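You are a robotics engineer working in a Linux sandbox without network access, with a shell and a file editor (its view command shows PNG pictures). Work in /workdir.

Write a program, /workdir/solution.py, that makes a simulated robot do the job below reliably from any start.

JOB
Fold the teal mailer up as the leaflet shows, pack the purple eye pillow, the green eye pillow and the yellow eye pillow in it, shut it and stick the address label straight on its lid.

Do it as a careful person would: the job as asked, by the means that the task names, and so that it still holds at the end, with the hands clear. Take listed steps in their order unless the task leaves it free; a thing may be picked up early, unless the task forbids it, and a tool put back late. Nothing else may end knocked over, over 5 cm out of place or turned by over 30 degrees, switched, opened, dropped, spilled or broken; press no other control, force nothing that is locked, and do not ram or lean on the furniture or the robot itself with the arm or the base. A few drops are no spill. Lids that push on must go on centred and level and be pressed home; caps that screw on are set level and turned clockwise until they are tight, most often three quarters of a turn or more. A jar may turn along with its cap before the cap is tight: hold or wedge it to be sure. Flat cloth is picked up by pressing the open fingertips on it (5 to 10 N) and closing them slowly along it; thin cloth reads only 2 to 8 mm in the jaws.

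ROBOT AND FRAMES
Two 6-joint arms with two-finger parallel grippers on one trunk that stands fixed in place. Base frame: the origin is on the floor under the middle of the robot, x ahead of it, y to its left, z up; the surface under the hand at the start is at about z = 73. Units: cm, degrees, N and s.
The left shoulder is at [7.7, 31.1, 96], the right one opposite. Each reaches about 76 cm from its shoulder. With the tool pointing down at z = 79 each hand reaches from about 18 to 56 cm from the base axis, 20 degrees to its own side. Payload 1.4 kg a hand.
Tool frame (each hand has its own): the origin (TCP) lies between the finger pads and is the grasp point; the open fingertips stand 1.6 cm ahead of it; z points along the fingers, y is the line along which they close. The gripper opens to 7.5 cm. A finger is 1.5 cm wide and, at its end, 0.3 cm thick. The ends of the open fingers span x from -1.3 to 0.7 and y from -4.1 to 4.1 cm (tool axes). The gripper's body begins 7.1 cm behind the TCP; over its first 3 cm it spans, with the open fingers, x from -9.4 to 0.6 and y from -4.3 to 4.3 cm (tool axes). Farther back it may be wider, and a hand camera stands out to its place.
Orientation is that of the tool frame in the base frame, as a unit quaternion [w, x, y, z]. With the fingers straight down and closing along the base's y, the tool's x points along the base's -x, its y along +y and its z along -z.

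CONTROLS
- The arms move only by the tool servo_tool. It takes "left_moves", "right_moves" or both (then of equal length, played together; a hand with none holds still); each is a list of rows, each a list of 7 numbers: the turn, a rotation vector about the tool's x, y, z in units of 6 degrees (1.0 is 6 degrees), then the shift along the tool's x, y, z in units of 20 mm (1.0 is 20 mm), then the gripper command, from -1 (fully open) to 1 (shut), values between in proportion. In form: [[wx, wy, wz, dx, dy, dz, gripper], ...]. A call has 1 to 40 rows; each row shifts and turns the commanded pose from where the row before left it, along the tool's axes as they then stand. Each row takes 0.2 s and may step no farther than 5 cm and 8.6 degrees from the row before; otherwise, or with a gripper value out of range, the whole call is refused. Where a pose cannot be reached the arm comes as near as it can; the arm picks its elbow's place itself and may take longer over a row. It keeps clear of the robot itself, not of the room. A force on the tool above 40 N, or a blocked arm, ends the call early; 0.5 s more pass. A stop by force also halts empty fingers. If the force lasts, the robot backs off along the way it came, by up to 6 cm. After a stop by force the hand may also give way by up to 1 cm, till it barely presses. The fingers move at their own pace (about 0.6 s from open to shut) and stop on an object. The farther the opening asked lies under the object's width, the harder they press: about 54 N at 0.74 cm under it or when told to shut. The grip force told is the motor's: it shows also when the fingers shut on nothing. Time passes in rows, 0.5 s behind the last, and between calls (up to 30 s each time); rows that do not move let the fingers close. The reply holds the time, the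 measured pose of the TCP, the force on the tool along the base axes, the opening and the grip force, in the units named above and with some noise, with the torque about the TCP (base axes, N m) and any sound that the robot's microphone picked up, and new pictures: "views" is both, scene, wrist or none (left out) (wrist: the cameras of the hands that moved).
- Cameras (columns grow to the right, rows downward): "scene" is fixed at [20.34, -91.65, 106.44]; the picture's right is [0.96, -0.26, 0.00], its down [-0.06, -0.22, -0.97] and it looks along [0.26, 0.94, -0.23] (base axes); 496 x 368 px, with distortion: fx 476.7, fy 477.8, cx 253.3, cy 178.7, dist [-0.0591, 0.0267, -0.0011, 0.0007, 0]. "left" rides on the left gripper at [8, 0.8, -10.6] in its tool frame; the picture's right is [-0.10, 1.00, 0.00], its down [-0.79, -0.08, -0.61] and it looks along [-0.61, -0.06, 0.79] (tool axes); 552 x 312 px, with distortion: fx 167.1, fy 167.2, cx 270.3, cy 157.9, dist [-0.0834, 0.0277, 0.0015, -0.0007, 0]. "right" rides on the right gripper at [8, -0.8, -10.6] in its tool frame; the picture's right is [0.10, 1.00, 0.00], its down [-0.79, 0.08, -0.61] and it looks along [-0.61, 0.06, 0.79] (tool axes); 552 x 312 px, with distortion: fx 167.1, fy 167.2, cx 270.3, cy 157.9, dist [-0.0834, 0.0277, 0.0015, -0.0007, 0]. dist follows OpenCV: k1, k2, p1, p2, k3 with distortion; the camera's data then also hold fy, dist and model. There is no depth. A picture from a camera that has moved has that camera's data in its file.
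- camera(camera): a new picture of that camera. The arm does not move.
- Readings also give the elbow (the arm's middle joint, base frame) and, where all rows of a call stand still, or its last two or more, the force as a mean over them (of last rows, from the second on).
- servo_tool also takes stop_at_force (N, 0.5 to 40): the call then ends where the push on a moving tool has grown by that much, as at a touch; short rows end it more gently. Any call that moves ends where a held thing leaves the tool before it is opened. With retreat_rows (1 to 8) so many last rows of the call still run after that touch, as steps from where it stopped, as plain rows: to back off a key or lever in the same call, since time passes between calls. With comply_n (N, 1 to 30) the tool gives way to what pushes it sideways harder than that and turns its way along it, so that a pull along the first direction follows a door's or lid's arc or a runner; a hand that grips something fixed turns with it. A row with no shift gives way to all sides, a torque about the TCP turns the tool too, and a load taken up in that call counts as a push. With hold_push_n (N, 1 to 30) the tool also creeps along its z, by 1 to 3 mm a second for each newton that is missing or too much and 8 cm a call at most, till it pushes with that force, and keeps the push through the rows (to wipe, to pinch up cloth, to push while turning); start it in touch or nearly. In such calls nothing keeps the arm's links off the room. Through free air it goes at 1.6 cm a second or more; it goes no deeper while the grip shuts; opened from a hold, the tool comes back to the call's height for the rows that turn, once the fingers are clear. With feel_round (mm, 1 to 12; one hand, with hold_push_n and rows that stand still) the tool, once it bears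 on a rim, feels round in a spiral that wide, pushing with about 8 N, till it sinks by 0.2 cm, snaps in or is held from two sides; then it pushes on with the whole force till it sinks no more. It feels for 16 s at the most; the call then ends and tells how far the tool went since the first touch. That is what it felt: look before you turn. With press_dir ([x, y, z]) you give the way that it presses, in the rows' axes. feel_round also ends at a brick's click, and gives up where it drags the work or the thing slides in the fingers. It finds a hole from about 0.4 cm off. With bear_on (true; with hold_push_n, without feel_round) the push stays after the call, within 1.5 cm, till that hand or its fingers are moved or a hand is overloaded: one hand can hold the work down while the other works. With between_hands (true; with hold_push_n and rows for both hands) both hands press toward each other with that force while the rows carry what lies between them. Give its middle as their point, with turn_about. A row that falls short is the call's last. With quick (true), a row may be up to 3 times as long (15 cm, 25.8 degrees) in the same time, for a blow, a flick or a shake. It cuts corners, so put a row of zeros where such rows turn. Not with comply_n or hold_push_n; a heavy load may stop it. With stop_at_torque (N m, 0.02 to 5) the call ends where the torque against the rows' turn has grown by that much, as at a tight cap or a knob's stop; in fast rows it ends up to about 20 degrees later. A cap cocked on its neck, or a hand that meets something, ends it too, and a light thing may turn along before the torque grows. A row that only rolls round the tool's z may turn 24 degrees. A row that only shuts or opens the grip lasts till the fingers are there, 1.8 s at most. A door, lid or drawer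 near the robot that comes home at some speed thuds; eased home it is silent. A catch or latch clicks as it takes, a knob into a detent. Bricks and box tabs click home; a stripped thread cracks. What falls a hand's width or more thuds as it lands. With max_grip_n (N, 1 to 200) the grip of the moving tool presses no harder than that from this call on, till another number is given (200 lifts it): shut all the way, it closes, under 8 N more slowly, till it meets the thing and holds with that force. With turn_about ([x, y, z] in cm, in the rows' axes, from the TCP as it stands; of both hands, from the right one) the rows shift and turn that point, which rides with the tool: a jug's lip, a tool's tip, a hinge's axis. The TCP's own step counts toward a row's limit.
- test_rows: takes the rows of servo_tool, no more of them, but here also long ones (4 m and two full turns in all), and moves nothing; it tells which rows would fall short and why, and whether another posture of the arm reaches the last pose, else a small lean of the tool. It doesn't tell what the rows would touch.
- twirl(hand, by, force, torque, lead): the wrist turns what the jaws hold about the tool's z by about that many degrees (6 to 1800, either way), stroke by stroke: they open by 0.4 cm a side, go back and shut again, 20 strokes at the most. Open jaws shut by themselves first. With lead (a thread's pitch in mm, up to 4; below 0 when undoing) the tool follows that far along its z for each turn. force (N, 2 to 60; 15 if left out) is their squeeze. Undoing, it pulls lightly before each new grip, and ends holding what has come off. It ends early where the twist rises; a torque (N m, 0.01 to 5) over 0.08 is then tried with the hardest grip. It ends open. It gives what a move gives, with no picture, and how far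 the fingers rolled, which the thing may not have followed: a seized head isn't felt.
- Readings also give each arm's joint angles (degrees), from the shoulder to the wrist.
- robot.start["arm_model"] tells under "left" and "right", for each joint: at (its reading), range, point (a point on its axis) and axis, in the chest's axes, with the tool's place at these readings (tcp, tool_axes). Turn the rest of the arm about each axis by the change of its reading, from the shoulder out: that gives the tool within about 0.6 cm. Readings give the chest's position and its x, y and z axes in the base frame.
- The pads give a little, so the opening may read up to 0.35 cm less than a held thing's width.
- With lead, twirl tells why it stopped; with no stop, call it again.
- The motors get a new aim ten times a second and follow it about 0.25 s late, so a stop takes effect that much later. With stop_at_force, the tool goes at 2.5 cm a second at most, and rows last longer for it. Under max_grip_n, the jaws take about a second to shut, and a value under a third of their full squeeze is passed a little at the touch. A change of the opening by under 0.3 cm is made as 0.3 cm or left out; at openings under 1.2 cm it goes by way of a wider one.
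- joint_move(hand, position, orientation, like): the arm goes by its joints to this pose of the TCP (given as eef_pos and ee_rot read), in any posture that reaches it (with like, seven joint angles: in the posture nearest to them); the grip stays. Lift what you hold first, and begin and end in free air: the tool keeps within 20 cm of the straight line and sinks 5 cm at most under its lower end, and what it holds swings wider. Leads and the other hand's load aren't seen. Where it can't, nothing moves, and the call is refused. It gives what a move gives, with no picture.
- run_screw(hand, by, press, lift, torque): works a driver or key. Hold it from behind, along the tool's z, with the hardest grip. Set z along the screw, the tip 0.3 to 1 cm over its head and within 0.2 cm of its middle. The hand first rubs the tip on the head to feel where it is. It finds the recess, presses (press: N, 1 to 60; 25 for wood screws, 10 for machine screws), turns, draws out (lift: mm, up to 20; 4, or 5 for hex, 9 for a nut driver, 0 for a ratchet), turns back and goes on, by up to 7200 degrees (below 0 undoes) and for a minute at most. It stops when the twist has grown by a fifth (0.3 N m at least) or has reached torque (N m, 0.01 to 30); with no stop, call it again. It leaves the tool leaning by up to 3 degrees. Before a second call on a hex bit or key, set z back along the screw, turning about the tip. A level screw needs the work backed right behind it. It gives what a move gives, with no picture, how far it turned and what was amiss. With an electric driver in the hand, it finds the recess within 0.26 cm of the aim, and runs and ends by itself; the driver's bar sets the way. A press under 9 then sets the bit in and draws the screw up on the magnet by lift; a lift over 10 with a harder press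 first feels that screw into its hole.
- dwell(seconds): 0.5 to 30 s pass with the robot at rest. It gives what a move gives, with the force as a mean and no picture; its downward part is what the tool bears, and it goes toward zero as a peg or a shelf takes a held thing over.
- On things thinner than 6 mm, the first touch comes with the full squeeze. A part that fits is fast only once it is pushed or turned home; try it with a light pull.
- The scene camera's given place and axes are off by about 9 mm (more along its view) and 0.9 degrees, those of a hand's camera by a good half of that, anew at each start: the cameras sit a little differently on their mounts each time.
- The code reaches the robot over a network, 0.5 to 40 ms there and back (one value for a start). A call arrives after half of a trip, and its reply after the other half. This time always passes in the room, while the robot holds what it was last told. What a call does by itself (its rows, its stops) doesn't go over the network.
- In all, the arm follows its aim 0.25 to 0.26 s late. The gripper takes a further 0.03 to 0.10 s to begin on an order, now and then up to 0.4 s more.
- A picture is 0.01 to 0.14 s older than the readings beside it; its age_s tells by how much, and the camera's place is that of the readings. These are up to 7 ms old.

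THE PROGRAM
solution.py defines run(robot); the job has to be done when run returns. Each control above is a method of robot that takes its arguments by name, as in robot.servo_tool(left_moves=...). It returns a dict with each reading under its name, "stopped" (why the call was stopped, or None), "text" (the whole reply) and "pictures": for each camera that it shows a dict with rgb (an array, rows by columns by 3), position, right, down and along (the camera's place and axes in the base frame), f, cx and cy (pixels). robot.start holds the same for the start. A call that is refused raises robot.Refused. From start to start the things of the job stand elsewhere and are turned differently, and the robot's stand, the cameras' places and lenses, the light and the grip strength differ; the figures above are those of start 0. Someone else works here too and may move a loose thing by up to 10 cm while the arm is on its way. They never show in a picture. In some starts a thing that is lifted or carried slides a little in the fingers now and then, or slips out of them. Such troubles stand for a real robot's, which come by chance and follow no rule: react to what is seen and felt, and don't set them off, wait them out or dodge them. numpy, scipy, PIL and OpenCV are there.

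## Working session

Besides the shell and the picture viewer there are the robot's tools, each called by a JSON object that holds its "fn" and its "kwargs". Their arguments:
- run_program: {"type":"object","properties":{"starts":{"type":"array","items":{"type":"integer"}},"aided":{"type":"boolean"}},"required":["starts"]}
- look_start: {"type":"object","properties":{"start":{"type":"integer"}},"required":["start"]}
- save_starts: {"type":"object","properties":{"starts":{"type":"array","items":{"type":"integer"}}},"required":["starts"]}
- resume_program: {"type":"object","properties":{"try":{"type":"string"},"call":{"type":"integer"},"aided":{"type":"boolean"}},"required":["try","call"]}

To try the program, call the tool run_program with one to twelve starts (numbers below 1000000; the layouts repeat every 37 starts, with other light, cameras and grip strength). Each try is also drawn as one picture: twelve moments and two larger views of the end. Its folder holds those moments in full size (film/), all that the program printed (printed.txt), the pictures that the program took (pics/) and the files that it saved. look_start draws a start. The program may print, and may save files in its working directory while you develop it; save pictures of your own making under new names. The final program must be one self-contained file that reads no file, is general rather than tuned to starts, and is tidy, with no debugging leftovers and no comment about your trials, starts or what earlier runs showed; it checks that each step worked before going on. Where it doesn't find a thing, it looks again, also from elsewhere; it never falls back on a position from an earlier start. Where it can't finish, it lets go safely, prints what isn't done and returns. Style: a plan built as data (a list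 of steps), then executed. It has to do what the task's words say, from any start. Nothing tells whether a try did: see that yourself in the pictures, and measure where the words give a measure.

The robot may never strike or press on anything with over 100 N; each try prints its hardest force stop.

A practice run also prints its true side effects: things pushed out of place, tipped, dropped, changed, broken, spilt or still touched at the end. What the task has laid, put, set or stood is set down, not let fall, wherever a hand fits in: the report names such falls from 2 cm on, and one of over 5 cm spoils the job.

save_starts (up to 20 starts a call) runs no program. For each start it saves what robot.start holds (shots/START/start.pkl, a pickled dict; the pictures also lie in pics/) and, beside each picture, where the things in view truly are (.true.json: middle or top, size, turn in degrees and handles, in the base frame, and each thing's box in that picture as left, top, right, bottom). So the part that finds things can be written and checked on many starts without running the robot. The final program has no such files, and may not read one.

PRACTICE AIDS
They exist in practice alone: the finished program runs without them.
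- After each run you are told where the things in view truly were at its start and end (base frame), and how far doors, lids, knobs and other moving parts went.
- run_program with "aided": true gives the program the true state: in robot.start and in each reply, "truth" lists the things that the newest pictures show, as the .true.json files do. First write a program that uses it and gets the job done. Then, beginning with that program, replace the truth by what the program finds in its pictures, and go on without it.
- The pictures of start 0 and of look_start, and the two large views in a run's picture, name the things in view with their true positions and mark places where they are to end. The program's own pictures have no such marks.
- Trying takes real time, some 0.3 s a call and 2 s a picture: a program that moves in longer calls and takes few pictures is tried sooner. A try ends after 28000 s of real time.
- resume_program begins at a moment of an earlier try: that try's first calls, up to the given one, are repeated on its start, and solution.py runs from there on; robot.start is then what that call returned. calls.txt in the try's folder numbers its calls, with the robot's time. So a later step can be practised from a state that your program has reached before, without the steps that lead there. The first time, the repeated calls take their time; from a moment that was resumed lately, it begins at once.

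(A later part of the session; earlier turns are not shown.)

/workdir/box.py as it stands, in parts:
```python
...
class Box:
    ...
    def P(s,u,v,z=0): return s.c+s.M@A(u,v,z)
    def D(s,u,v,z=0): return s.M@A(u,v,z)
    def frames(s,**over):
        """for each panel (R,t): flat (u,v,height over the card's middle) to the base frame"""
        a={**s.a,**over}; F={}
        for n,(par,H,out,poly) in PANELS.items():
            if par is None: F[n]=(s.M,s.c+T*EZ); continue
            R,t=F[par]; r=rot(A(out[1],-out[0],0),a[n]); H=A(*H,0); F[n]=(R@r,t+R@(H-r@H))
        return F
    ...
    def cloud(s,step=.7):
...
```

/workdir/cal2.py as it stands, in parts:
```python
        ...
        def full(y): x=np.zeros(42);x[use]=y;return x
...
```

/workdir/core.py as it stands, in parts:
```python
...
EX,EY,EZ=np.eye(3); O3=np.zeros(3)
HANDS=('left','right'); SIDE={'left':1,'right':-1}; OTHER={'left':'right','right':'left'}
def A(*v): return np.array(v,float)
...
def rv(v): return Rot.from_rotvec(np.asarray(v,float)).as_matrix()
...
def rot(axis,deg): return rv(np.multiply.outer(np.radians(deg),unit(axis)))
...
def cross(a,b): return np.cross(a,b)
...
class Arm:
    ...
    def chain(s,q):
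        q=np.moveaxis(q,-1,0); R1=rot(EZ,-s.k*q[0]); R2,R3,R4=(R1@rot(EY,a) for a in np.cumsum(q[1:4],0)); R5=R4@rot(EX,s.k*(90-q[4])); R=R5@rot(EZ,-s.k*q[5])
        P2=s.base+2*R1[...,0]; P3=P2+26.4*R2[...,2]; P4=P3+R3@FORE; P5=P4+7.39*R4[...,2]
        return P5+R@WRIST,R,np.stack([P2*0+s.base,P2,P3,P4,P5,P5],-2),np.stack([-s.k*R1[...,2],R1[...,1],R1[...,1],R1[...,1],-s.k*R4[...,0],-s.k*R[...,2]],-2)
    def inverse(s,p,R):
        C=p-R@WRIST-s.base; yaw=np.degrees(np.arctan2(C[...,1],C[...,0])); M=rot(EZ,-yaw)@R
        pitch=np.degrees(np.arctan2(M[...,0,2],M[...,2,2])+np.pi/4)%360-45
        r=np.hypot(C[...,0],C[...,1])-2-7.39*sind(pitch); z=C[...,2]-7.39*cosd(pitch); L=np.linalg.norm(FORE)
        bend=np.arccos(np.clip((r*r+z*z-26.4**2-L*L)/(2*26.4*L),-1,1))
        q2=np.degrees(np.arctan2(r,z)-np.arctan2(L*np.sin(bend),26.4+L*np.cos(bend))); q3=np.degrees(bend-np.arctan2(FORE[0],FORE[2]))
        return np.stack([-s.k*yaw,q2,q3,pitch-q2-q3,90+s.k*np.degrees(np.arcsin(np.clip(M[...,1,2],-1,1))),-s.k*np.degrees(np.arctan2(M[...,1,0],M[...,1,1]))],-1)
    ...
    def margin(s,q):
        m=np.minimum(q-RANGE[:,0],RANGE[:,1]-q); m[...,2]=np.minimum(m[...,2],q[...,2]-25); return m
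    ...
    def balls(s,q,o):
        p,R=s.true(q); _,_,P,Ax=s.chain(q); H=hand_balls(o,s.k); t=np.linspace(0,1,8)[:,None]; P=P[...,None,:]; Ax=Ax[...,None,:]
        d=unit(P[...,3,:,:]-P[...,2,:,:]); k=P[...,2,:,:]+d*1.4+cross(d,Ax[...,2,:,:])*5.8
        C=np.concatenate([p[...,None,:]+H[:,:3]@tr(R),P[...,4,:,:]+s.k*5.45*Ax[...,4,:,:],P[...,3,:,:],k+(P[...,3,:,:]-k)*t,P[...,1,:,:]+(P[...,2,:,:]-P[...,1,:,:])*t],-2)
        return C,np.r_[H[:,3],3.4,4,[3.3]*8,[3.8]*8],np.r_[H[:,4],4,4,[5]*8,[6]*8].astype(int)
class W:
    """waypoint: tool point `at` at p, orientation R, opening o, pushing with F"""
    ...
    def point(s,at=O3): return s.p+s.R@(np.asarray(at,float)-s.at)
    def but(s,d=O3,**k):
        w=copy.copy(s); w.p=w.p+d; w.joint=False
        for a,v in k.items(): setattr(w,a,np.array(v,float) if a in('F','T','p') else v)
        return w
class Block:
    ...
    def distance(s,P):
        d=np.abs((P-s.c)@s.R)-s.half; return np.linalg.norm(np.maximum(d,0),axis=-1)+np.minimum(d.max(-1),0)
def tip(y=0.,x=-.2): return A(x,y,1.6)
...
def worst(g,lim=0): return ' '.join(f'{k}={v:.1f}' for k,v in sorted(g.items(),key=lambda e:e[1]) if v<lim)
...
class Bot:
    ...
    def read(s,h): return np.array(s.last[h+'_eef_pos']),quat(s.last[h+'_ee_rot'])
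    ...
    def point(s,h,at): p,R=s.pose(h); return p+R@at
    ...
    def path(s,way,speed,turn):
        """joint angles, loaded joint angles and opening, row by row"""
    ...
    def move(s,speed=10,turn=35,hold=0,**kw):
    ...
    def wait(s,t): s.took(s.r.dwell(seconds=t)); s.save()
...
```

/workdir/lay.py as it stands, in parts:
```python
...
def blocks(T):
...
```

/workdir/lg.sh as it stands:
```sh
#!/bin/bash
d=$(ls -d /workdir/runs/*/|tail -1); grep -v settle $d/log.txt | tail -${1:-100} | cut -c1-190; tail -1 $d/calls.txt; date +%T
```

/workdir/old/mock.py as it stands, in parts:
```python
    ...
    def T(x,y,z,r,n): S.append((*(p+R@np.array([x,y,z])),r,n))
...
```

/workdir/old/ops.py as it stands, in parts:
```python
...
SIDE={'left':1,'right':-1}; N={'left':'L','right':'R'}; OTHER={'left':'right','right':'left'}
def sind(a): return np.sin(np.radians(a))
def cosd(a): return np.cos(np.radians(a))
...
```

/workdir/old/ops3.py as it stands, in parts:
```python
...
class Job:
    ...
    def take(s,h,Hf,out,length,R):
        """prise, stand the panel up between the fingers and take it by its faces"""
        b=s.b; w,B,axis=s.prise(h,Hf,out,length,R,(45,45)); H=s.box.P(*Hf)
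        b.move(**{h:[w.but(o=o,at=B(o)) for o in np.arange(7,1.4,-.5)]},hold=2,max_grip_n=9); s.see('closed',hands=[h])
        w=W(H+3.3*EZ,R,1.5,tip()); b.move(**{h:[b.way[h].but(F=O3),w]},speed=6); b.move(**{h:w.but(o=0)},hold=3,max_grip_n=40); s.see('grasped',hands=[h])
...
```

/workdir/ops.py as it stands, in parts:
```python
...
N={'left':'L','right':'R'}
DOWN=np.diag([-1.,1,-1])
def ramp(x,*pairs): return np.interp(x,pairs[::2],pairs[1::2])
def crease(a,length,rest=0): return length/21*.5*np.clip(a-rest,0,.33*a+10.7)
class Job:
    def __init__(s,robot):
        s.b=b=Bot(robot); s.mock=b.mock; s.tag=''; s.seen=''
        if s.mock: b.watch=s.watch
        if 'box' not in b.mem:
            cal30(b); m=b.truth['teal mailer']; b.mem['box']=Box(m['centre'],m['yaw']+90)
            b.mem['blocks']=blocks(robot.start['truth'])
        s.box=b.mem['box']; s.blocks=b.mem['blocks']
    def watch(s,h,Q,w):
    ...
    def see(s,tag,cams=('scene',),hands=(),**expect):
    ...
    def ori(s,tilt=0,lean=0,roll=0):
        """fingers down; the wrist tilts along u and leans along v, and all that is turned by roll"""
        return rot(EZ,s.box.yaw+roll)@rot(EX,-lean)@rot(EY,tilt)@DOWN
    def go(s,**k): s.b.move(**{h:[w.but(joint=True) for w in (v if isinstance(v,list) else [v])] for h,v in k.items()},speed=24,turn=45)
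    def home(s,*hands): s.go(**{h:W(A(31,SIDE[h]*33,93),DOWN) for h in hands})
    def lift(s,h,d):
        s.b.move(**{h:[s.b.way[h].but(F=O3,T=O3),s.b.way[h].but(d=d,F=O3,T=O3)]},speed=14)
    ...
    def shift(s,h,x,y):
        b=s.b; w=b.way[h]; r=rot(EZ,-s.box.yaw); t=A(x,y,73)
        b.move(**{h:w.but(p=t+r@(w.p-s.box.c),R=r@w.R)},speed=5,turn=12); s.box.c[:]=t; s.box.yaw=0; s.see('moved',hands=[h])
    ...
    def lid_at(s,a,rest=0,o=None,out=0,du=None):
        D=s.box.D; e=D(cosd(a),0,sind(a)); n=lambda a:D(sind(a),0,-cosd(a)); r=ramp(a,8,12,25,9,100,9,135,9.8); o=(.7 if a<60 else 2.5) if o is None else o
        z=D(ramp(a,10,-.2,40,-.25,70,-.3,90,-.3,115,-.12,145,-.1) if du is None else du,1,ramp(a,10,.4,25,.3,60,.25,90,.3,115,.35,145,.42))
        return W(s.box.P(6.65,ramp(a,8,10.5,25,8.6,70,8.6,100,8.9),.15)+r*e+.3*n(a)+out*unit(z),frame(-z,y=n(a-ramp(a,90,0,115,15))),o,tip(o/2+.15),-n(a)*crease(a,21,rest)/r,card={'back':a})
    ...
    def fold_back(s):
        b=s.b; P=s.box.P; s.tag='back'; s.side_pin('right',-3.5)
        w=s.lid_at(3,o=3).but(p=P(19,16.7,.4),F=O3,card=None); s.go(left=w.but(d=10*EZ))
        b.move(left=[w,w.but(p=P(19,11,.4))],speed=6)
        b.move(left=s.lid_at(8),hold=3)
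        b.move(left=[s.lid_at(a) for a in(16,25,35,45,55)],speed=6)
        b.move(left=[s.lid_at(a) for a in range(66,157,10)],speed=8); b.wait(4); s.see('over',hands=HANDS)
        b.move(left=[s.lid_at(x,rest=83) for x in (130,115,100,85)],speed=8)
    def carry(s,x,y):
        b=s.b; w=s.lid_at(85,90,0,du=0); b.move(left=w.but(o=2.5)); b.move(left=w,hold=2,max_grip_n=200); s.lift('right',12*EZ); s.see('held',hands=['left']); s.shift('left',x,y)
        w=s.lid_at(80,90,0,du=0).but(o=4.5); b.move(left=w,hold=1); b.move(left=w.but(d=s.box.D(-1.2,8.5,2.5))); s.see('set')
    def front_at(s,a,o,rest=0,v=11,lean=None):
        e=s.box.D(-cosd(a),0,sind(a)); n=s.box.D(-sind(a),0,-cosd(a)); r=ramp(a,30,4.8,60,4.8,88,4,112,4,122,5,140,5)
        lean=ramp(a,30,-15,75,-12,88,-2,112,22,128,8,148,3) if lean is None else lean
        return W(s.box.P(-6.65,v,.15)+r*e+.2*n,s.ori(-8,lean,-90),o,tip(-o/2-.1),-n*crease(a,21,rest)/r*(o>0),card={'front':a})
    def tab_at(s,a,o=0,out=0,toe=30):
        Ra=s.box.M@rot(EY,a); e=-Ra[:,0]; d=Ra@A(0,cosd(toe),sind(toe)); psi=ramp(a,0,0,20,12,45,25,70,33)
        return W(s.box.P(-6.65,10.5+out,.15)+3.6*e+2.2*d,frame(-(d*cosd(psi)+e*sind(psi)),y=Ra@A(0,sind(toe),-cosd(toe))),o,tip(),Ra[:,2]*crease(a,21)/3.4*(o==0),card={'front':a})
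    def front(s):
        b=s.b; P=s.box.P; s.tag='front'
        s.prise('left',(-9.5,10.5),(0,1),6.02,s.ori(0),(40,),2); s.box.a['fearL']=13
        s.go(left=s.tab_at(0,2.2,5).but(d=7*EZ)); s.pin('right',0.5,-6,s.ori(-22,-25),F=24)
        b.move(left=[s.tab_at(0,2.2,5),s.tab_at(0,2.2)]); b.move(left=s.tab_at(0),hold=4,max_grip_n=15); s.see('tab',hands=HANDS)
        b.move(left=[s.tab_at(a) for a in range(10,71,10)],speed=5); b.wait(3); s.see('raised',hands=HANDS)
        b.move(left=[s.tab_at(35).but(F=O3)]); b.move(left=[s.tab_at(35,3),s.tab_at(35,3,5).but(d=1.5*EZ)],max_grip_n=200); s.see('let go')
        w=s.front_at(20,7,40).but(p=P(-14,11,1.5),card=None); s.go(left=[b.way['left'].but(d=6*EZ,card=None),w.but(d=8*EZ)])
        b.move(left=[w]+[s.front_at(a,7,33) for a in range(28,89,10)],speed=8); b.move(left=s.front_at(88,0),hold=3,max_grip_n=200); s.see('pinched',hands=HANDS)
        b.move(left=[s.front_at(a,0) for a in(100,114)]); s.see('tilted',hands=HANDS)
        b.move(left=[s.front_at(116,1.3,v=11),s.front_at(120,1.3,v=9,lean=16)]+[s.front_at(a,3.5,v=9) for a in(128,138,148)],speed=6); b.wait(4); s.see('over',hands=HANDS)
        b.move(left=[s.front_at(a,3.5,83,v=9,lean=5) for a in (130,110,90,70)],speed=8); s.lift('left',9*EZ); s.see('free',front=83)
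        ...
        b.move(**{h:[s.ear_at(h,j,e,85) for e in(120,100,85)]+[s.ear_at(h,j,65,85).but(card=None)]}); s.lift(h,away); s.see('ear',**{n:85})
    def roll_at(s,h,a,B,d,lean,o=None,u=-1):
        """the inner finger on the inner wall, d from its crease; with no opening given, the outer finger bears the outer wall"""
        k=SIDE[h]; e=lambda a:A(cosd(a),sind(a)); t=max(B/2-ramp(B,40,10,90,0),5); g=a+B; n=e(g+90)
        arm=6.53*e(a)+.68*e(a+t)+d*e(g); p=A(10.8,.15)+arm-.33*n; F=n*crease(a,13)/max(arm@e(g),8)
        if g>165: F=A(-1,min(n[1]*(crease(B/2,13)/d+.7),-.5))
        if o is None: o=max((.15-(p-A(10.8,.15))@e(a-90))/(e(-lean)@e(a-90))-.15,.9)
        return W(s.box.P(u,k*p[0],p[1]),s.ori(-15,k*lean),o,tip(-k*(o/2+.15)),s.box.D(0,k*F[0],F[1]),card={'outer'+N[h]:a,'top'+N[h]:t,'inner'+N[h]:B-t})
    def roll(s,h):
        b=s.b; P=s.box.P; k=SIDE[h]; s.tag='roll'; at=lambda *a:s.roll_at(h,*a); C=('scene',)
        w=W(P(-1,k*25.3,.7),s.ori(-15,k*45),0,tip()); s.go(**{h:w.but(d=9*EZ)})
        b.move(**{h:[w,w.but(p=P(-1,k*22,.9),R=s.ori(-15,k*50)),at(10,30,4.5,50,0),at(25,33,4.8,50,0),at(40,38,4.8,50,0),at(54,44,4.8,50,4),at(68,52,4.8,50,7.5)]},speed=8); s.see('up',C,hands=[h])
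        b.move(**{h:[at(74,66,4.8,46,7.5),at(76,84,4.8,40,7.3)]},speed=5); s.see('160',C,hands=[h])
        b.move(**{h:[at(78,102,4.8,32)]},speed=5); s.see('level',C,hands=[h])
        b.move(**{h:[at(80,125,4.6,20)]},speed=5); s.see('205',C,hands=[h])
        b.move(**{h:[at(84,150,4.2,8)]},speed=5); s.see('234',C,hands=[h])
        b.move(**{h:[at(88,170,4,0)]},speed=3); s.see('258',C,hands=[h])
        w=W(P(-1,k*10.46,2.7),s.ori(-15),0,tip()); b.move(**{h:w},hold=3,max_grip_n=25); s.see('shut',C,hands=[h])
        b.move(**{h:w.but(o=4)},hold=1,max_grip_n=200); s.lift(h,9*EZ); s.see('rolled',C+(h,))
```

View /workdir/v/a.png

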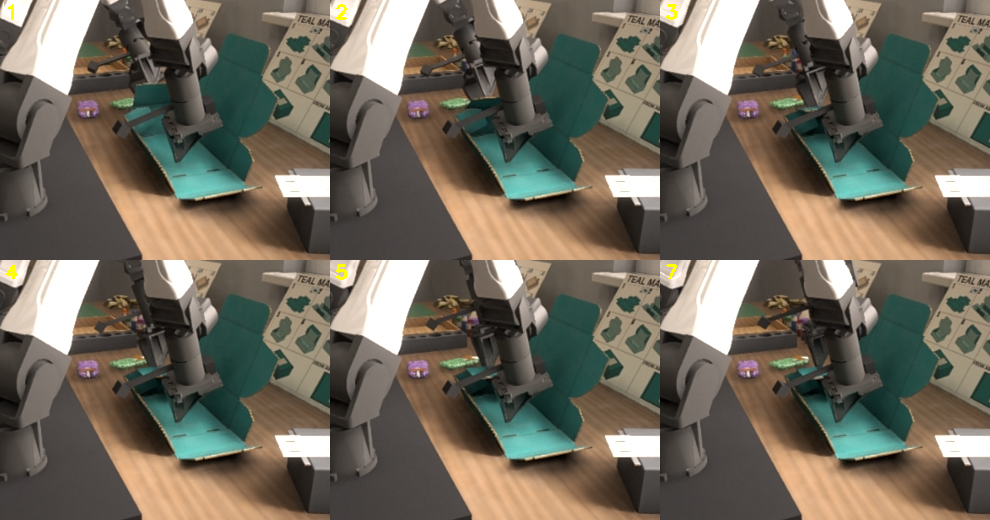

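```bash
cd /workdir; cat mock.py | head -60; cat flat.py | head -40; cat > dp.py <<'E'
"""offline: best (tilt,lean,roll) schedule for a list of contact points"""
from ops import *
class Fake(Job):
    def __init__(s,x,y,yaw=0,**a):
        st=pickle.load(open('/workdir/shots/30/start.pkl','rb')); s.arm={h:Arm(st,h) for h in HANDS}; s.box=Box((x,y),yaw); s.box.a.update(a); s.blocks={}
def field(s,h,R,p,o,at,card,other=None,blocks={},skip=.9):
    s.box.a.update(card); arm=s.arm[h]; q=arm.inverse(p-R@at,R); C,r,n=arm.balls(q,o); g={}
    pp,RR,_,_=arm.chain(q); g['reach']=np.where(np.linalg.norm(pp+RR@at-p,axis=-1)>.1,-5,9); m=arm.margin(q)
    for i in range(6): g['q%d'%(i+1)]=(m[:,i]-4)/3
    g['table']=np.where(n>0,C[...,2]-r-74.2,np.where(r>.4,C[...,2]-r-72.9,9)).min(1)
    g['shelf']=np.where(n<5,np.hypot(np.maximum(C[...,0]-16.5,0),np.maximum(C[...,2]-83.4,0))-r-1,9).min(1)
    g['shoulder']=np.where(n<4,np.linalg.norm(np.maximum(np.abs(np.abs(C)-A(8,30,90))-A(7,5,9),0),axis=-1)-r-2,9).min(1)
    if other is not None:
        a2=s.arm[OTHER[h]]; C2,r2,_=a2.balls(a2.inverse(other.point(),other.R),other.o); d=np.full(C.shape[:2],99.)
        for rr in np.unique(r2.round(1)): d=np.minimum(d,cKDTree(C2[r2.round(1)==rr]).query(C)[0]-rr)
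        g['arm']=(d-r-2.2).min(1)
    far=np.linalg.norm(C-p,axis=-1); cl=s.box.cloud(.5); K=[k for k in cl if cl[k][:,2].max()>74]
    if K:
        d=cKDTree(np.vstack([cl[k] for k in K])).query(C)[0]-r-.15
        g['card']=np.where(n>0,d-.5,9).min(1); g['fing']=np.where((n==0)&(far>2.2),d*2+skip*.5,9).min(1)
    for k,b in blocks.items(): g[k]=(b.distance(C)-r-b.room).min(1)
    return g
def best(s,h,steps,tilts=range(-60,61,10),leans=range(-70,71,10),rolls=range(-120,121,15),cap=1.2,ok=None,**kw):
    G=np.array(list(itertools.product(tilts,leans,rolls)),float); R=rot(EZ,s.box.yaw+G[:,2])@rot(EX,-G[:,1])@rot(EY,G[:,0])@DOWN
    Q=Rot.from_matrix(R).as_quat(); D=np.degrees(2*np.arccos(np.clip(np.abs(Q@Q.T),0,1))).astype(np.float32); D=(D/30)**2*.3
    cost=0; back=[]; gs=[]
    for p,o,at,card in steps:
        g=field(s,h,R,p,o,at,card,**kw); m=np.min(list(g.values()),0); c=(cap-np.minimum(m,cap))**2
        if ok: c=c+100*~ok(R,card)
        gs.append(g)
        if back: T=D+cost[None,:]; back.append(T.argmin(1)); cost=T.min(1)+c
        else: back.append(None); cost=c
    i=cost.argmin(); out=[]
    for b,g,st in list(zip(back,gs,steps))[::-1]:
        out.append(f"{ {k:round(v) for k,v in st[3].items()} } {G[i].astype(int)} {worst({k:v[i] for k,v in g.items()},cap)}")
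        if b is not None: i=b[i]
    print('\n'.join(out[::-1]))
E
cat > /tmp/d1.py <<'E'
import sys; sys.path.insert(0,'/workdir')
from dp import *
for x in (40.5,37):
    s=Fake(x,0,wingL=10,innerR=29); P=s.box.P; D=s.box.D
    pin=W(P(-5,-14,.3),s.ori(-15,-45),0,tip())
    st=[(P(6.65,8,.15)+r*D(cosd(a),0,sind(a))+.45*D(sind(a),0,-cosd(a)),0,tip(),{'back':a}) for a,r in((68,9),(85,8.5),(100,7),(115,5.3),(130,5.2),(146,5.2))]
    best(s,'left',st,other=pin,ok=lambda R,c:(-R[:,:,2]@D(sind(c['back']),0,-cosd(c['back'])))>.2)
    g=field(s,'right',pin.R[None],pin.p,0,tip(),{'back':146}); print(worst({k:v[0] for k,v in g.items()},2))
E
time python3 /tmp/d1.py
```

```text
"""Kinematic dry run of solution.py: reach and clearance only."""
import sys,json,pickle,runpy,os
sys.path.insert(0,'/workdir')
from core import *
class Mock:
    class Refused(Exception): pass
    def __init__(s,n,last=None):
        s.start=pickle.load(open(f'/workdir/shots/{n}/start.pkl','rb')); s.arm={h:Arm(s.start,h) for h in HANDS}
        if last: s.start.update(last)
        s.start['truth']=sum([json.load(open(f'/workdir/shots/{n}/pics/000_{c}.true.json'))['things'] for c in('scene','left','right')],[])
        s.c={h:(np.array(s.start[h+'_eef_pos']),quat(s.start[h+'_ee_rot'])) for h in HANDS}; s.o={h:s.start[h+'_opening'] for h in HANDS}; s.t=0; s.n=0
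    def reply(s):
        r=dict(stopped=None,text='',clock=round(s.t,1),truth=s.start['truth'],pictures=s.start['pictures'])
        for h,(p,R) in s.c.items():
            x=Rot.from_matrix(R).as_quat(); r.update({h+'_eef_pos':list(p),h+'_ee_rot':[x[3],*x[:3]],h+'_ft_force':[0,0,0],h+'_opening':s.o[h],h+'_grip_force':0})
        return r
    def camera(s,camera): return s.reply()
    def dwell(s,seconds): s.t+=seconds; return s.reply()
    def servo_tool(s,left_moves=None,right_moves=None,**k):
        s.n+=1
        for h,m in(('left',left_moves),('right',right_moves)):
            for w in np.array(m or []):
                p,R=s.c[h]; assert np.linalg.norm(w[3:6])*2<=5 and np.linalg.norm(w[:3])*6<=8.6
                s.c[h]=(p+R@w[3:6]*2,R@rv(np.radians(w[:3]*6)));s.o[h]=(1-w[6])*3.75
        s.t+=.5+.2*len(left_moves or right_moves); return s.reply()
if __name__=='__main__':
    os.makedirs('/tmp/mock',exist_ok=True); os.chdir('/tmp/mock'); last=None
    if len(sys.argv)>2: 
        d=glob.glob('/workdir/runs/'+sys.argv[2]+'*')[0]; t=[float(l.split()[1]) for l in open(d+'/calls.txt') if l.split()[0]==sys.argv[3]][0]
        last=min(pickle.load(open(d+'/state2.pkl','rb')),key=lambda e:abs(e['last']['clock']-t))['last']
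    m=Mock(int(sys.argv[1]),last)
    try: runpy.run_path('/workdir/solution.py')['run'](m)
    except RuntimeError as e: print(e); os.system('tail -2 log.txt')
    print('dry run:',m.n,'calls',round(m.t),'s')
from core import *
from fit import fitpose,samples
from tips import mount,findtips,tri
H=[(-13.12,1.0),(-13.12,10.4),None,(-12.92,10.7),(-12.78,14.1),(-11.3,16.5),(-7.3,16.5),None,(-6.43,18.1),(-6.18,24.27),(-4.9,24.27),None,(-2.2,24.27),(2.2,24.27),None,(4.9,24.27),(6.18,24.27),(6.43,18.1),None,(7.3,16.53),(11.3,16.53),(12.78,14.1),(12.86,12.2),None,(14.3,11.88),(16.5,13.82),(18.7,15.04),(23.3,15.04),(25.13,9.9),None,(26.2,9.3),(30.3,9.1),(31.28,8.67),(31.88,7.6),(31.88,0)]
P2,N2=samples(H)
def cal30(b):
    """dev only: the calibration of start 30"""
    X={'right':[-0.71,-0.36,1.01,-0.6,-1.63,2.61,-0.18,0,0,-0.82,0.11,0.08,0.14,0.01,-0.48,0.06,-0.67,-0.08,-0.35,0.27,-0.69,-0.88,-0.62,0.03],'left':[0.51,0.15,0.27,1.97,-1.32,-3.03,-0.11,0.05,-0.04,-0.33,-0.15,-0.02,1.31,-0.13,-0.51,0.22,-0.75,-0.06,-0.48,0.05,-0.49,-0.67,-0.21,0.1]}
    d=pickle.load(open('/workdir/shots/30/start.pkl','rb'))
    for h in HANDS:
        a=b.arm[h]; a.x=np.array(X[h]); a.x[:6]+=a.x[18:]*(A(30,40,95,40,90,0)-np.array(pickle.load(open("/workdir/shots/0/start.pkl","rb"))["arm_model"][h]["at"])[[0,1,3,4,5,6]])/57
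        mp,mR=mount(d['pictures'][h],np.array(d[h+'_eef_pos']),quat(d[h+'_ee_rot']))
        t={'right':A(-.08,.14,2.5),'left':A(.55,.03,1.13)}[h]; b.mount[h]=(A(.6,0,1.55)-(t-mp)*7.95/7.74,mR); b.sync(h)
def locate(b,h,c,M,use=True):
    if type(b.r).__name__=='Mock': return
    pic=b.look(h); p,R=b.pose(h); mp,mR=b.mount[h]
    Rc,pc,n,res=fitpose(pic,M.T@R@mR,M.T@(p+R@mp-c),P2,N2,(10,6,4,3))
    R2=M@Rc@mR.T; p2=c+M@pc-R2@mp; log('  locate',h,n,res,p2-p,np.degrees(logR(R2@R.T)))
    if use and n>40: a=b.arm[h]; a.dp=a.dp+p2-p; a.dR=R2@R.T@a.dR; b.rebase(h)
{'back': 68} [ 30 -60 120] q4=-7.2 q6=-3.0 q3=-2.1 fing=-1.3 card=-1.2
{'back': 85} [ 60 -10  75] card=0.5 fing=1.0
{'back': 100} [ 60 -10  75] card=1.1
{'back': 115} [ 50 -10  75] 
{'back': 130} [ 40 -10  75] 
{'back': 146} [ 40 -10  75] 
card=-0.1 table=1.6
{'back': 68} [ 30 -60 120] q6=-3.3 fing=-1.3 card=-1.2 q4=-1.1
{'back': 85} [ 60 -20  75] card=0.7 q4=0.8
{'back': 100} [ 50 -20  75] 
{'back': 115} [ 40 -20  75] 
{'back': 130} [ 40 -20  75] 
{'back': 146} [ 40 -20  75] 
card=-0.1 shelf=1.0 table=1.6
real	0m18.430s
user	0m18.149s
sys	0m0.612s
```

```bash
cd /workdir; cat > /tmp/d1.py <<'E'
import sys; sys.path.insert(0,'/workdir')
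from dp import *
for x,y in ((40.5,0),(38,0)):
    s=Fake(x,y,wingL=25,innerR=29); P=s.box.P; D=s.box.D
    pin=W(P(-5.2,-14.5,.3),s.ori(-20,-45),0,tip())
    st=[(P(6.65,v,.15)+r*D(cosd(a),0,sind(a))+.45*D(sind(a),0,-cosd(a)),0,tip(),{'back':a}) for a,r,v in((66,10,9),(78,10,9),(90,9.5,8.5),(102,8,8),(115,5.3,8),(130,5.2,8),(146,5.2,8))]
    best(s,'left',st,other=pin,tilts=range(-10,91,10),leans=range(-60,61,10),rolls=range(-120,121,15),ok=lambda R,c:(-R[:,:,2]@D(sind(c['back']),0,-cosd(c['back'])))>-.05)
    g=field(s,'right',pin.R[None],pin.p,0,tip(),{'back':146}); print(worst({k:v[0] for k,v in g.items()},2))
E
time python3 /tmp/d1.py
```

```text
{'back': 66} [ 60 -30  90] q4=1.0 fing=1.0
{'back': 78} [ 60 -30  90] 
{'back': 90} [ 50 -30  90] 
{'back': 102} [ 50 -30  90] 
{'back': 115} [ 40 -30  90] 
{'back': 130} [ 40 -30  90] 
{'back': 146} [ 40 -30  90] 
card=0.2 table=1.5
{'back': 66} [50 50 45] fing=1.2
{'back': 78} [50 50 45] 
{'back': 90} [50 50 45] 
{'back': 102} [30 50 30] 
{'back': 115} [30 50 30] card=1.1 fing=1.2
{'back': 130} [30 50 30] 
{'back': 146} [30 50 30] 
card=0.2 shelf=0.9 table=1.5
real	0m15.034s
user	0m15.058s
sys	0m0.350s
```

```bash
cd /workdir; cat > /tmp/d2.py <<'E'
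import sys; sys.path.insert(0,'/workdir')
from dp import *
s=Fake(40.5,0,wingL=10,innerR=29,innerL=0,front=86,back=83,fearL=10); P=s.box.P; D=s.box.D
pin=W(P(-6.65,-7.5,.3),s.ori(-20,0,90),.3,tip())
g=field(s,'right',pin.R[None],pin.p,.3,tip(),{}); print(worst({k:v[0] for k,v in g.items()},2))
def ear(j,e,z,r=4.3):
    n=('bear' if j>0 else 'fear')+'L'; R,t=s.box.frames(**{n:e})[n]
    return t+R@A(j*(6.65+z),10.5+r,-.65),0,tip(),{n:e}
for z in (3,):
    best(s,'left',[ear(-1,e,z) for e in(-15,10,40,70,100,125,148)],other=pin)
    s.box.a['fearL']=85
    best(s,'left',[ear(1,e,z) for e in(-15,10,40,70,100,125,148)],other=pin)
E
time python3 /tmp/d2.py
```

```text
fing=-0.4 card=1.3
{'fearL': -15} [-40  40 -45] 
{'fearL': 10} [-40  40 -45] 
{'fearL': 40} [-40  40 -45] 
{'fearL': 70} [-40  40 -45] 
{'fearL': 100} [-40  40 -45] 
{'fearL': 125} [-40  40 -45] 
{'fearL': 148} [-40  40 -45] 
{'bearL': -15} [ -50  -50 -105] fing=1.1
{'bearL': 10} [ -50  -50 -105] 
{'bearL': 40} [ -50  -50 -105] 
{'bearL': 70} [ -50  -50 -105] 
{'bearL': 100} [ -50  -50 -105] 
{'bearL': 125} [ -50  -50 -105] 
{'bearL': 148} [ -50  -50 -105] 
real	0m26.968s
user	0m26.293s
sys	0m0.928s
```

```bash
cd /workdir; sed -i 's/c=(cap-np.minimum(m,cap))\*\*2$/c=(cap-np.minimum(m,cap))**2+.25*(1+R[:,2,2])+.1*(G[:,2]\/120)**2/' dp.py; sed -i 's/for z in (3,):/for z in (3,4.2):/' /tmp/d2.py; python3 /tmp/d2.py
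```

```text
fing=-0.4 card=1.3
{'fearL': -15} [ 0 20 30] 
{'fearL': 10} [ 0 20 30] 
{'fearL': 40} [ 0 20 30] 
{'fearL': 70} [ 0 20 30] 
{'fearL': 100} [ 0 20 30] fing=1.2
{'fearL': 125} [ 0 30 30] fing=1.1
{'fearL': 148} [10 30 30] 
{'bearL': -15} [-30  40  15] 
{'bearL': 10} [-30  40  15] 
{'bearL': 40} [-30  40  15] fing=1.0
{'bearL': 70} [-30  40  15] 
{'bearL': 100} [-30  30  15] 
{'bearL': 125} [-30  30  15] 
{'bearL': 148} [-30  30  15] 
{'fearL': -15} [-10   0   0] 
{'fearL': 10} [-10   0   0] 
{'fearL': 40} [-10   0   0] 
{'fearL': 70} [-10   0   0] 
{'fearL': 100} [-10   0   0] 
{'fearL': 125} [-10   0   0] 
{'fearL': 148} [-10   0   0] 
{'bearL': -15} [-30  40  15] 
{'bearL': 10} [-30  40  15] 
{'bearL': 40} [-30  30  15] 
{'bearL': 70} [-30  30  15] 
{'bearL': 100} [-30  30  15] 
{'bearL': 125} [-30  30  15] 
{'bearL': 148} [-30  30  15] 
```

```bash
cd /workdir; cp ops.py old/ops_048.py; python3 - <<'E'
s=open('ops.py').read()
i=s.index("    def front_at(s"); j=s.index("    def tab_at(s")
s=s[:i]+'''    def wall_at(s,a,rest=0,F=0,out=0):
        """shut fingers behind the lid, later behind the back wall itself"""
        D=s.box.D; r=ramp(a,80,10,90,9.5,102,8,115,5.3); n=D(sind(a),0,-cosd(a))
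        return W(s.box.P(6.65,ramp(a,80,9,102,8)+out,.15)+r*D(cosd(a),0,sind(a))+.45*n,s.ori(ramp(a,80,60,115,40,140,20),ramp(a,115,-30,140,-15),90),0,tip(),-n*(F+crease(a,21,rest)/r),card={'back':a})
    def behind(s,a):
        w=s.wall_at(a,180).but(card=None); far=s.wall_at(a,180,out=8).but(card=None); return [far.but(d=8*EZ),far,w]
    def press_back(s):
        b=s.b; s.tag='press'; s.pin('right',-5.2,-14.5,s.ori(-20,-45),F=22); way=s.behind(s.box.a['back']-14); s.go(left=way[0])
        b.move(left=way[1:]+[s.wall_at(a,72) for a in range(70,141,10)],speed=8); s.see('140',('scene','left'),HANDS)
        for a,F in((148,5),(152,11),(156,16)): b.move(left=s.wall_at(a,0,F),speed=4); s.see(str(a),('scene','left'),hands=['left'])
        b.move(left=[s.wall_at(a,90) for a in range(145,75,-13)]+s.behind(72)[::-1],speed=9); s.see('pressed',back=85)
    def tap(s):
        b=s.b; s.tag='tap'; way=s.behind(66); s.go(left=way[0]); b.move(left=way[1:]+[s.wall_at(a,80) for a in(80,90,100,85)]+s.behind(72)[::-1],speed=9); s.see('tapped',back=85)
'''+s[j:]
i=s.index("        w=s.front_at(20,7,40)"); j=s.index("    def roll_at(")
s=s[:i]+'''        s.lift('left',12*EZ); s.box.a.update(front=33)
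    def clamp(s,h,v):
        """stand on the base behind the front wall and shut: the wall comes upright between the fingers"""
        b=s.b; k=SIDE[h]; s.tag='clamp'
        def at(o,F=14,u=-6.1): return W(s.box.P(u,k*v,.3),s.ori(-20,-k*4*(o<2),-k*90),o,tip(k*o/2),-F*EZ)
        w=at(7.5,0,-5.9); s.go(**{h:w.but(d=12*EZ)}); b.move(**{h:[w.but(d=4.5*EZ),w.but(d=1*EZ),w,w.but(F=-14*EZ)]},speed=14)
        b.move(**{h:[at(o) for o in np.arange(6.8,.5,-.7)]+[at(0,20,-6.65)]},hold=3,max_grip_n=200); s.see('clamped',hands=[h],front=86)
    def ear_at(s,h,j,e,rest=0,r=4.3,z=3.3):
        k=SIDE[h]; n=('bear' if j>0 else 'fear')+N[h]; R,t=s.box.frames(**{n:e})[n]
        ori=s.ori(ramp(e,0,-8,50,-30),k*ramp(e,0,45,100,32),k*15) if j>0 else s.ori(ramp(e,100,0,150,10),k*ramp(e,100,20,150,30),k*30)
        return W(t+R@A(j*(6.65+z),k*(10.5+r),-.65),ori,0,tip(),R[:,2]*crease(e,6,rest)/r,card={n:e})
    def ear(s,h,j,top=156):
        b=s.b; s.tag='ear'; n=('bear' if j>0 else 'fear')+N[h]; k=SIDE[h]; w=s.ear_at(h,j,-20).but(card=None,F=O3); away=8*EZ if j<0 else 6*EZ+6*k*EY; s.go(**{h:w.but(d=away)})
        b.move(**{h:[w]+[s.ear_at(h,j,e) for e in np.linspace(0,top,12)]},speed=7); s.see('ear over',hands=[h])
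        b.move(**{h:[s.ear_at(h,j,e,90) for e in(135,115,95)]+[s.ear_at(h,j,70,90).but(card=None)]}); s.lift(h,away); s.see('ear',**{n:90})
    def pitched(s,w,a):
        c=s.box.P(6.65,0); r=rot(s.box.D(0,1),a); return w.but(p=c+r@(w.p-c),R=r@w.R,F=-1.5*EZ)
'''+s[j:]
s=s.replace("""        w=W(P(-1,k*25.3,.7),s.ori(-15,k*45),0,tip()); s.go(**{h:w.but(d=9*EZ)})
        b.move(**{h:[w,w.but(p=P(-1,k*22,.9),R=s.ori(-15,k*50)),at(10,30,4.5,50,0),at(25,33,4.8,50,0),at(40,38,4.8,50,0),at(54,44,4.8,50,4),at(68,52,4.8,50,7.5)]},speed=8)""",
"""        w=W(P(-3,k*26,.6),s.ori(-20,k*50),0,tip()); s.go(**{h:w.but(d=9*EZ)}); g=OTHER[h]; held=b.way[g]
        b.move(**{g:[held.but(F=-1.5*EZ),s.pitched(held,14)]},turn=15); b.move(**{h:[w,w.but(p=P(-3,k*23,.7))]}); s.see('under',hands=HANDS)
        b.move(**{g:[held.but(F=-1.5*EZ),held],h:[at(10,8,4.8,50,0),at(14,10,4.8,50,0)]},turn=15)
        b.move(**{h:[at(25,16,4.8,50,0),at(40,22,4.8,50,0),at(54,30,4.8,50,4),at(68,42,4.8,50,7.5)]},speed=8)""")
s=s.replace("o=None,u=-1):","o=None,u=-2):").replace("t=max(B/2-ramp(B,40,10,90,0),5)","t=ramp(B,0,0,40,9,100,16,150,25,180,70)").replace("s.ori(-15,k*lean),o,tip(-k*(o/2+.15)),s.box.D","s.ori(-20,k*lean),o,tip(-k*(o/2+.15)),s.box.D").replace("crease(B/2,13)","crease(B-t,13)").replace("W(P(-1,k*10.46,2.7),s.ori(-15),0,tip())","W(P(-2,k*10.46,2.7),s.ori(-20),0,tip())")
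open('ops.py','w').write(s)
E
cat > solution.py <<'E'
import sys; sys.path.insert(0,'/workdir')
from ops import *
def run(robot):
    s=Job(robot); s.see('start',back=74); s.press_back(); s.home('right'); s.front(); s.lift('right',12*EZ); s.clamp('right',7.5); s.ear('left',-1); s.ear('left',1); s.tap()
    if s.mock: s.roll('left')
E
python3 mock.py 30 042_start30 58
```

```text
press left [52. 17. 90.] {} q4=-8.5
press left [52. 17. 82.] {} q4=-7.6
press left [52.  9. 82.] {} q4=-3.6
156 left [50. 17. 83.] {} q4=-2.6
156 left [50. 17. 91.] {} q4=-6.0
front left [31. 10. 85.] {} q4=-4.8 wingL:finger=-0.6
tap left [51. 17. 90.] {} q4=-7.1
tap left [51. 17. 82.] {} q4=-6.2
tap left [51.  9. 82.] {} q4=-2.3
tap left [50. 17. 83.] {} q4=-2.6
tap left [50. 17. 91.] {} q4=-6.0
roll left [37. 26. 83.] {} q4=-4.1
dry run: 56 calls 142 s
```

```bash
cd /workdir; python3 - <<'E'
s=open('ops.py').read()
s=s.replace("class Job:",'''def hover(w,up):
    """above w, with the fingers nearer to plumb"""
    z=w.R[:,2]; ax=cross(z,-EZ); return w.but(d=up*EZ,R=rv(ax*.4)@w.R,F=O3,T=O3,card=None)
class Job:''')
s=s.replace("s.lift('left',12*EZ); s.box.a.update(front=33)","b.move(left=hover(b.way['left'],9),speed=14); s.box.a.update(front=33)")
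s=s.replace("s.ori(-20,k*50),0,tip()); s.go(**{h:w.but(d=9*EZ)}); g=","s.ori(-20,k*50),0,tip()); s.go(**{h:hover(w,9)}); g=")
s=s.replace("b.move(left=[s.lid_at(a) for a in range(66,157,10)],speed=8); b.wait(4); s.see('over',hands=HANDS)\n        b.move(left=[s.lid_at(x,rest=83) for x in (130,115,100,85)],speed=8)",
 "b.move(left=[s.lid_at(a) for a in range(66,137,10)],speed=8); s.see('over',('scene','right'),HANDS)\n        b.move(left=[s.lid_at(x,rest=70) for x in (115,100,85,70)],speed=8); s.off_lid(68); s.lift('right',12*EZ); s.see('back',back=69)")
i=s.index("    def carry(s"); j=s.index("    def wall_at(")
s=s[:i]+'''    def off_lid(s,a):
        w=s.lid_at(a,180,4.5,du=0); s.b.move(left=w,hold=1); s.b.move(left=w.but(d=s.box.D(-1.2,8.5,2.5),card=None))
    def on_lid(s,a):
        w=s.lid_at(a,180,4.5,du=0).but(card=None); far=w.but(d=s.box.D(-1.2,8.5,2.5)); s.go(left=far); s.b.move(left=w)
    def carry(s,x,y):
        b=s.b; s.tag='carry'; s.on_lid(82); w=s.lid_at(84,90,0,du=0); b.move(left=w,hold=2,max_grip_n=200); s.lift('right',12*EZ); s.see('held',hands=['left']); s.shift('left',x,y)
        s.off_lid(82); s.see('set')
'''+s[j:]
s=s.replace("return [far.but(d=8*EZ),far,w]","return [far,w]")
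s=s.replace("s.tag='tap'; way=s.behind(66); s.go(left=way[0]); b.move(left=way[1:]+[s.wall_at(a,80) for a in(80,90,100,85)]+s.behind(72)[::-1],speed=9);","s.tag='tap'; s.on_lid(80); b.move(left=[s.lid_at(a,80,4.5,du=0) for a in(90,100,85)]); s.off_lid(76);")
open('ops.py','w').write(s)
E
cat > solution.py <<'E'
import sys; sys.path.insert(0,'/workdir')
from ops import *
def run(robot):
    s=Job(robot); s.fold_back(); s.press_back(); s.carry(40.5,0); s.home('right'); s.front(); s.lift('right',12*EZ); s.clamp('right',7.5); s.ear('left',-1); s.ear('left',1); s.tap()
    if s.mock: s.roll('left')
E
python3 mock.py 30 032_start30 38
```

```text
back left [56. 18. 73.] {} pillow2:finger=-0.8 table:plate=-0.2
back left [55. 12. 75.] {'back': 8} pillow2:plate=-0.3 table:plate=-0.0
back left [43. 11. 82.] {'back': 96} wingL:plate=-0.2
over left [42. 11. 82.] {'back': 100} wingL:plate=-0.1
press right [ 32. -13.  74.] {} shelf:camera=-1.3
press left [50. 19. 81.] {} q4=-1.9
press left [50. 11. 81.] {} q4=-0.7
156 left [47. 19. 83.] {} q4=-0.1
carry right [ 32. -13.  73.] {} shelf:camera=-1.3
held left [48.  9. 82.] {'back': 84} wingL:plate=-0.3
dry run: 77 calls 178 s
```

```bash
cd /workdir; cat > /tmp/d3.py <<'E'
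import sys; sys.path.insert(0,'/workdir')
from dp import *
for x in (36,32.5):
    s=Fake(x,0,wingL=10,innerR=29,back=146); P=s.box.P; D=s.box.D
    other=W(P(6.65-5.2*.83,8,3.4),s.ori(20,-15,90),0,tip())
    fd={'feeder':Block((49,-31,76.75),0,(12,12,7.5))}
    for u,v in((-5.2,-14.5),(-5.5,-13)): best(s,'right',[(P(u,v,.3),0,tip(),{})],other=other,blocks=fd)
E
python3 /tmp/d3.py
```

```text
{} [ 10 -30   0] 
{} [-40  40 120] card=0.9 table=1.0 q6=1.1
{} [ 10 -30   0] 
{} [  0 -40  15] fing=0.6 card=0.8
```

```bash
cd /workdir; python3 - <<'E'
s=open('ops.py').read()
s=s.replace("s.pin('right',-5.2,-14.5,s.ori(-20,-45),F=22); way=s.behind(s.box.a['back']-14)","s.pin('right',-5.2,-14.8,s.ori(5,-35),F=22); way=s.behind(59)")
s=s.replace("speed=8); s.off_lid(68); s.lift('right',12*EZ); s.see('back',back=69)","speed=8); s.take(72,36,0); s.see('back',back=69)")
i=s.index("    def carry(s"); j=s.index("    def wall_at(")
s=s[:i]+'''    def take(s,a,x,y):
        b=s.b; w=s.lid_at(a,180,0,du=0); b.move(left=w.but(o=3)); b.move(left=w,hold=2,max_grip_n=200); s.lift('right',12*EZ); s.see('held',hands=['left']); s.shift('left',x,y); s.off_lid(a)
    def carry(s,x,y): s.tag='carry'; s.on_lid(82); s.take(84,x,y); s.see('set')
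'''+s[j:]
open('ops.py','w').write(s)
E
python3 mock.py 30 032_start30 38
```

```text
back left [56. 18. 73.] {} pillow2:finger=-0.8 table:plate=-0.2
back left [55. 12. 75.] {'back': 8} pillow2:plate=-0.3 table:plate=-0.0
back left [43. 11. 82.] {'back': 96} wingL:plate=-0.2
over left [42. 11. 82.] {'back': 100} wingL:plate=-0.1
held left [46.  9. 82.] {'back': 72} wingL:plate=-0.9
dry run: 81 calls 182 s
```

{"fn": "resume_program", "kwargs": {"try": "032_start30", "call": 38, "aided": true}}

```text
start 30: the program crashed; ended at 108 s after 22 calls; force stops 0; side effects: order box right side is still touched; picture: runs/049_start30/film.png
truly, at the start (base frame, cm): teal mailer middle [36.7, -0.6, 73.1], turned -88.0 degrees; eye pillow middle [27.8, 32.5, 73.9], turned 168.0 degrees; teal mailer inside top [37.1, -0.6, 73.3], turned -88.0 degrees; eye pillow middle [40.8, 34.3, 73.9], turned -74.0 degrees; eye pillow middle [60.6, 27.5, 73.9], turned 162.0 degrees; address label middle [46.6, -32.0, 80.5], turned -115.0 degrees; foam insert middle [36.7, 53.5, 75.3], turned -89.0 degrees; teal mailer front wall middle [26.8, -1.0, 73.1], turned to 0.0 degrees (shut 90.0, open 0.0); teal mailer right front ear middle [27.5, -14.5, 73.1], turned to -0.0 degrees (shut 90.0, open 0.0); gift tray middle [36.7, 72.0, 75.1], turned -90.0 degrees; teal mailer right outer wall middle [37.3, -14.7, 73.1], turned to 0.0 degrees (shut 90.0, open 0.0); teal mailer left front ear middle [26.3, 12.4, 73.1], turned to -0.0 degrees (shut 90.0, open 0.0); teal mailer right wall top middle [37.4, -18.3, 73.1], turned to 0.0 degrees (shut 90.0, open 0.0); teal mailer left outer wall middle [36.1, 13.5, 73.1], turned to 0.0 degrees (shut 90.0, open 0.0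); teal mailer back wall middle [46.6, -0.2, 73.1], turned to -0.0 degrees (shut 90.0, open 0.0); teal mailer right inner wall middle [37.6, -21.8, 73.1], turned to 0.0 degrees (shut 90.0, open 0.0)
truly, at the end (base frame, cm): teal mailer middle [34.1, -0.6, 73.2], turned -82.0 degrees; eye pillow middle [27.8, 32.5, 73.9], turned 168.0 degrees; teal mailer inside top [34.5, -0.6, 73.3], turned -82.0 degrees; eye pillow middle [40.8, 34.3, 73.9], turned -74.0 degrees; eye pillow middle [61.1, 22.4, 73.9], turned 163.0 degrees; address label middle [46.6, -32.0, 80.5], turned -115.0 degrees; teal mailer right front ear middle [26.2, -15.3, 73.2], turned to 1.1 degrees (shut 90.0, open 0.0); teal mailer right wall top middle [36.4, -18.2, 73.1], turned to 1.0 degrees (shut 90.0, open 0.0); teal mailer right outer wall middle [36.0, -14.6, 73.1], turned to -0.1 degrees (shut 90.0, open 0.0); teal mailer right inner wall middle [36.8, -21.2, 74.7], turned to 28.9 degrees (shut 90.0, open 0.0); teal mailer left lid wing middle [45.6, 13.1, 84.5], turned to 15.1 degrees (shut 90.0, open 0.0); teal mailer left back ear middle [40.6, 13.9, 75.8], turned to 0.1 degrees (shut 90.0, open 0.0); teal mailer right back ear middle [44.2, -12.9, 75.7], turned to -1.4 degrees (shut 90.0, open 0.0); teal mailer left wall top middle [31.7, 16.9, 73.2], turned to -0.2 degrees (shut 90.0, open 0.0); teal mailer left inner wall middle [31.3, 20.4, 73.2], turned to -0.3 degrees (shut 90.0, open 0.0); teal mailer left outer wall middle [32.2, 13.4, 73.2], turned to 0.3 degrees (shut 90.0, open 0.0)
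truly, parts that move: teal mailer front wall turns from 90 (shut) to 0 (open) degrees: 0 at the start, 0 to 0.1 on the way, 0.1 at the end; teal mailer right front ear turns from 90 (shut) to 0 (open) degrees: -0 at the start, -0 to 3.1 on the way, 1.1 at the end; teal mailer right outer wall turns from 90 (shut) to 0 (open) degrees: 0 at the start, -0.1 to 3.6 on the way, -0.1 at the end; teal mailer left front ear turns from 90 (shut) to 0 (open) degrees: -0 at the start, -0 to -0 on the way, -0 at the end; teal mailer right wall top turns from 90 (shut) to 0 (open) degrees: 0 at the start, 0 to 1.1 on the way, 1 at the end; teal mailer left outer wall turns from 90 (shut) to 0 (open) degrees: 0 at the start, 0 to 0.3 on the way, 0.3 at the end; teal mailer back wall turns from 90 (shut) to 0 (open) degrees: -0 at the start, -0.1 to 72.3 on the way, 62.8 at the end; teal mailer right inner wall turns from 90 (shut) to 0 (open) degrees: 0 at the start, 0 to 29.1 on the way, 28.9 at the end
Traceback (most recent call last):
  File "solution.py", line 4, in run
    s=Job(robot); s.fold_back(); s.press_back(); s.carry(40.5,0); s.home('right'); s.front(); s.lift('right',12*EZ); s.clamp('right',7.5); s.ear('left',-1); s.ear('left',1); s.tap()
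                                 ~~~~~~~~~~~~^^
  File "/workdir/ops.py", line 129, in press_back
    b.move(left=way[1:]+[s.wall_at(a,72) for a in range(70,141,10)],speed=8); s.see('140',('scene','left'),HANDS)
    ~~~~~~^^^^^^^^^^^^^^^^^^^^^^^^^^^^^^^^^^^^^^^^^^^^^^^^^^^^^^^^^^^^^^^^^^
  File "/workdir/core.py", line 175, in move
    rows,cur,q,cmd=s.rows(way,speed,turn,hold)
                   ~~~~~~^^^^^^^^^^^^^^^^^^^^^
  File "/workdir/core.py", line 164, in rows
    path,cur,q=s.path(way,speed,turn); out={h:[] for h in way}; cmd={h:s.cmd[h] for h in way}; pose={h:s.arm[h].chain(np.array(path[h][1]))[:2] for h in way}
               ~~~~~~^^^^^^^^^^^^^^^^
  File "/workdir/core.py", line 156, in path
    if not s.mock and arm.margin(Q).min()<0: log('   UNREACHABLE',h,i,b.p,Q[arm.margin(Q).min(1).argmin()]); raise RuntimeError('unreachable')
                                                                                                             ^^^^^^^^^^^^^^^^^^^^^^^^^^^^^^^^^
RuntimeError: unreachable
```

```bash
cd /workdir; ./lg.sh 70
```

```text
resumed True
[over] t=81.6 n=2 [36.5, 1.9, 73.1] -89.0 0 llwg=15 rbe=-1 rfe=1 riw=29 rlwg=-11
     left err [ 1.07  0.96 -0.28] [ 2.2 -1.9  2.2] push [-2.2 -5.2 -3.9] o 2.53 1.8 q [  8.  24. 151. -32.  30. -83.]
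     right err [-0.37 -0.05 -0.47] [-0.7  1.9 -0.4] push [  0.2  -0.2 -19.1] o 0.0 42.2 q [ 18.  40. 140. -33.  51.  33.]
[held] t=90.3 n=3 [36.6, 1.8, 73.2] -89.0 0 bw=71 llwg=6 l=3 rfe=1
     left err [0.09 0.11 0.05] [-0.1 -0.2  0.3] push [-0.  -0.1 -0.2] o 0.23 55.9 q [  3.  43. 106.  12.  17. -52.]
[moved] t=91.5 n=4 [35.8, -0.1, 73.2] -89.0 0 bw=70 llwg=5 l=2 rbe=-1 rfe=1
     left err [-0.22 -0.07  0.08] [-0.2  0.6 -0.2] push [ 0.5 -0.5 -0.3] o 0.23 55.8 q [  7.  42. 108.   5.  17. -46.]
[back] t=94.7 n=5 [34.1, -0.6, 73.1] -82.0 0 llwg=15 rbe=-1 rfe=1
   UNREACHABLE left 7 [36.54  7.82 77.5 ] [ 15.75  37.05 114.89  32.37  56.92 120.03]
60 107.9 s servo_tool
21:51:08
```

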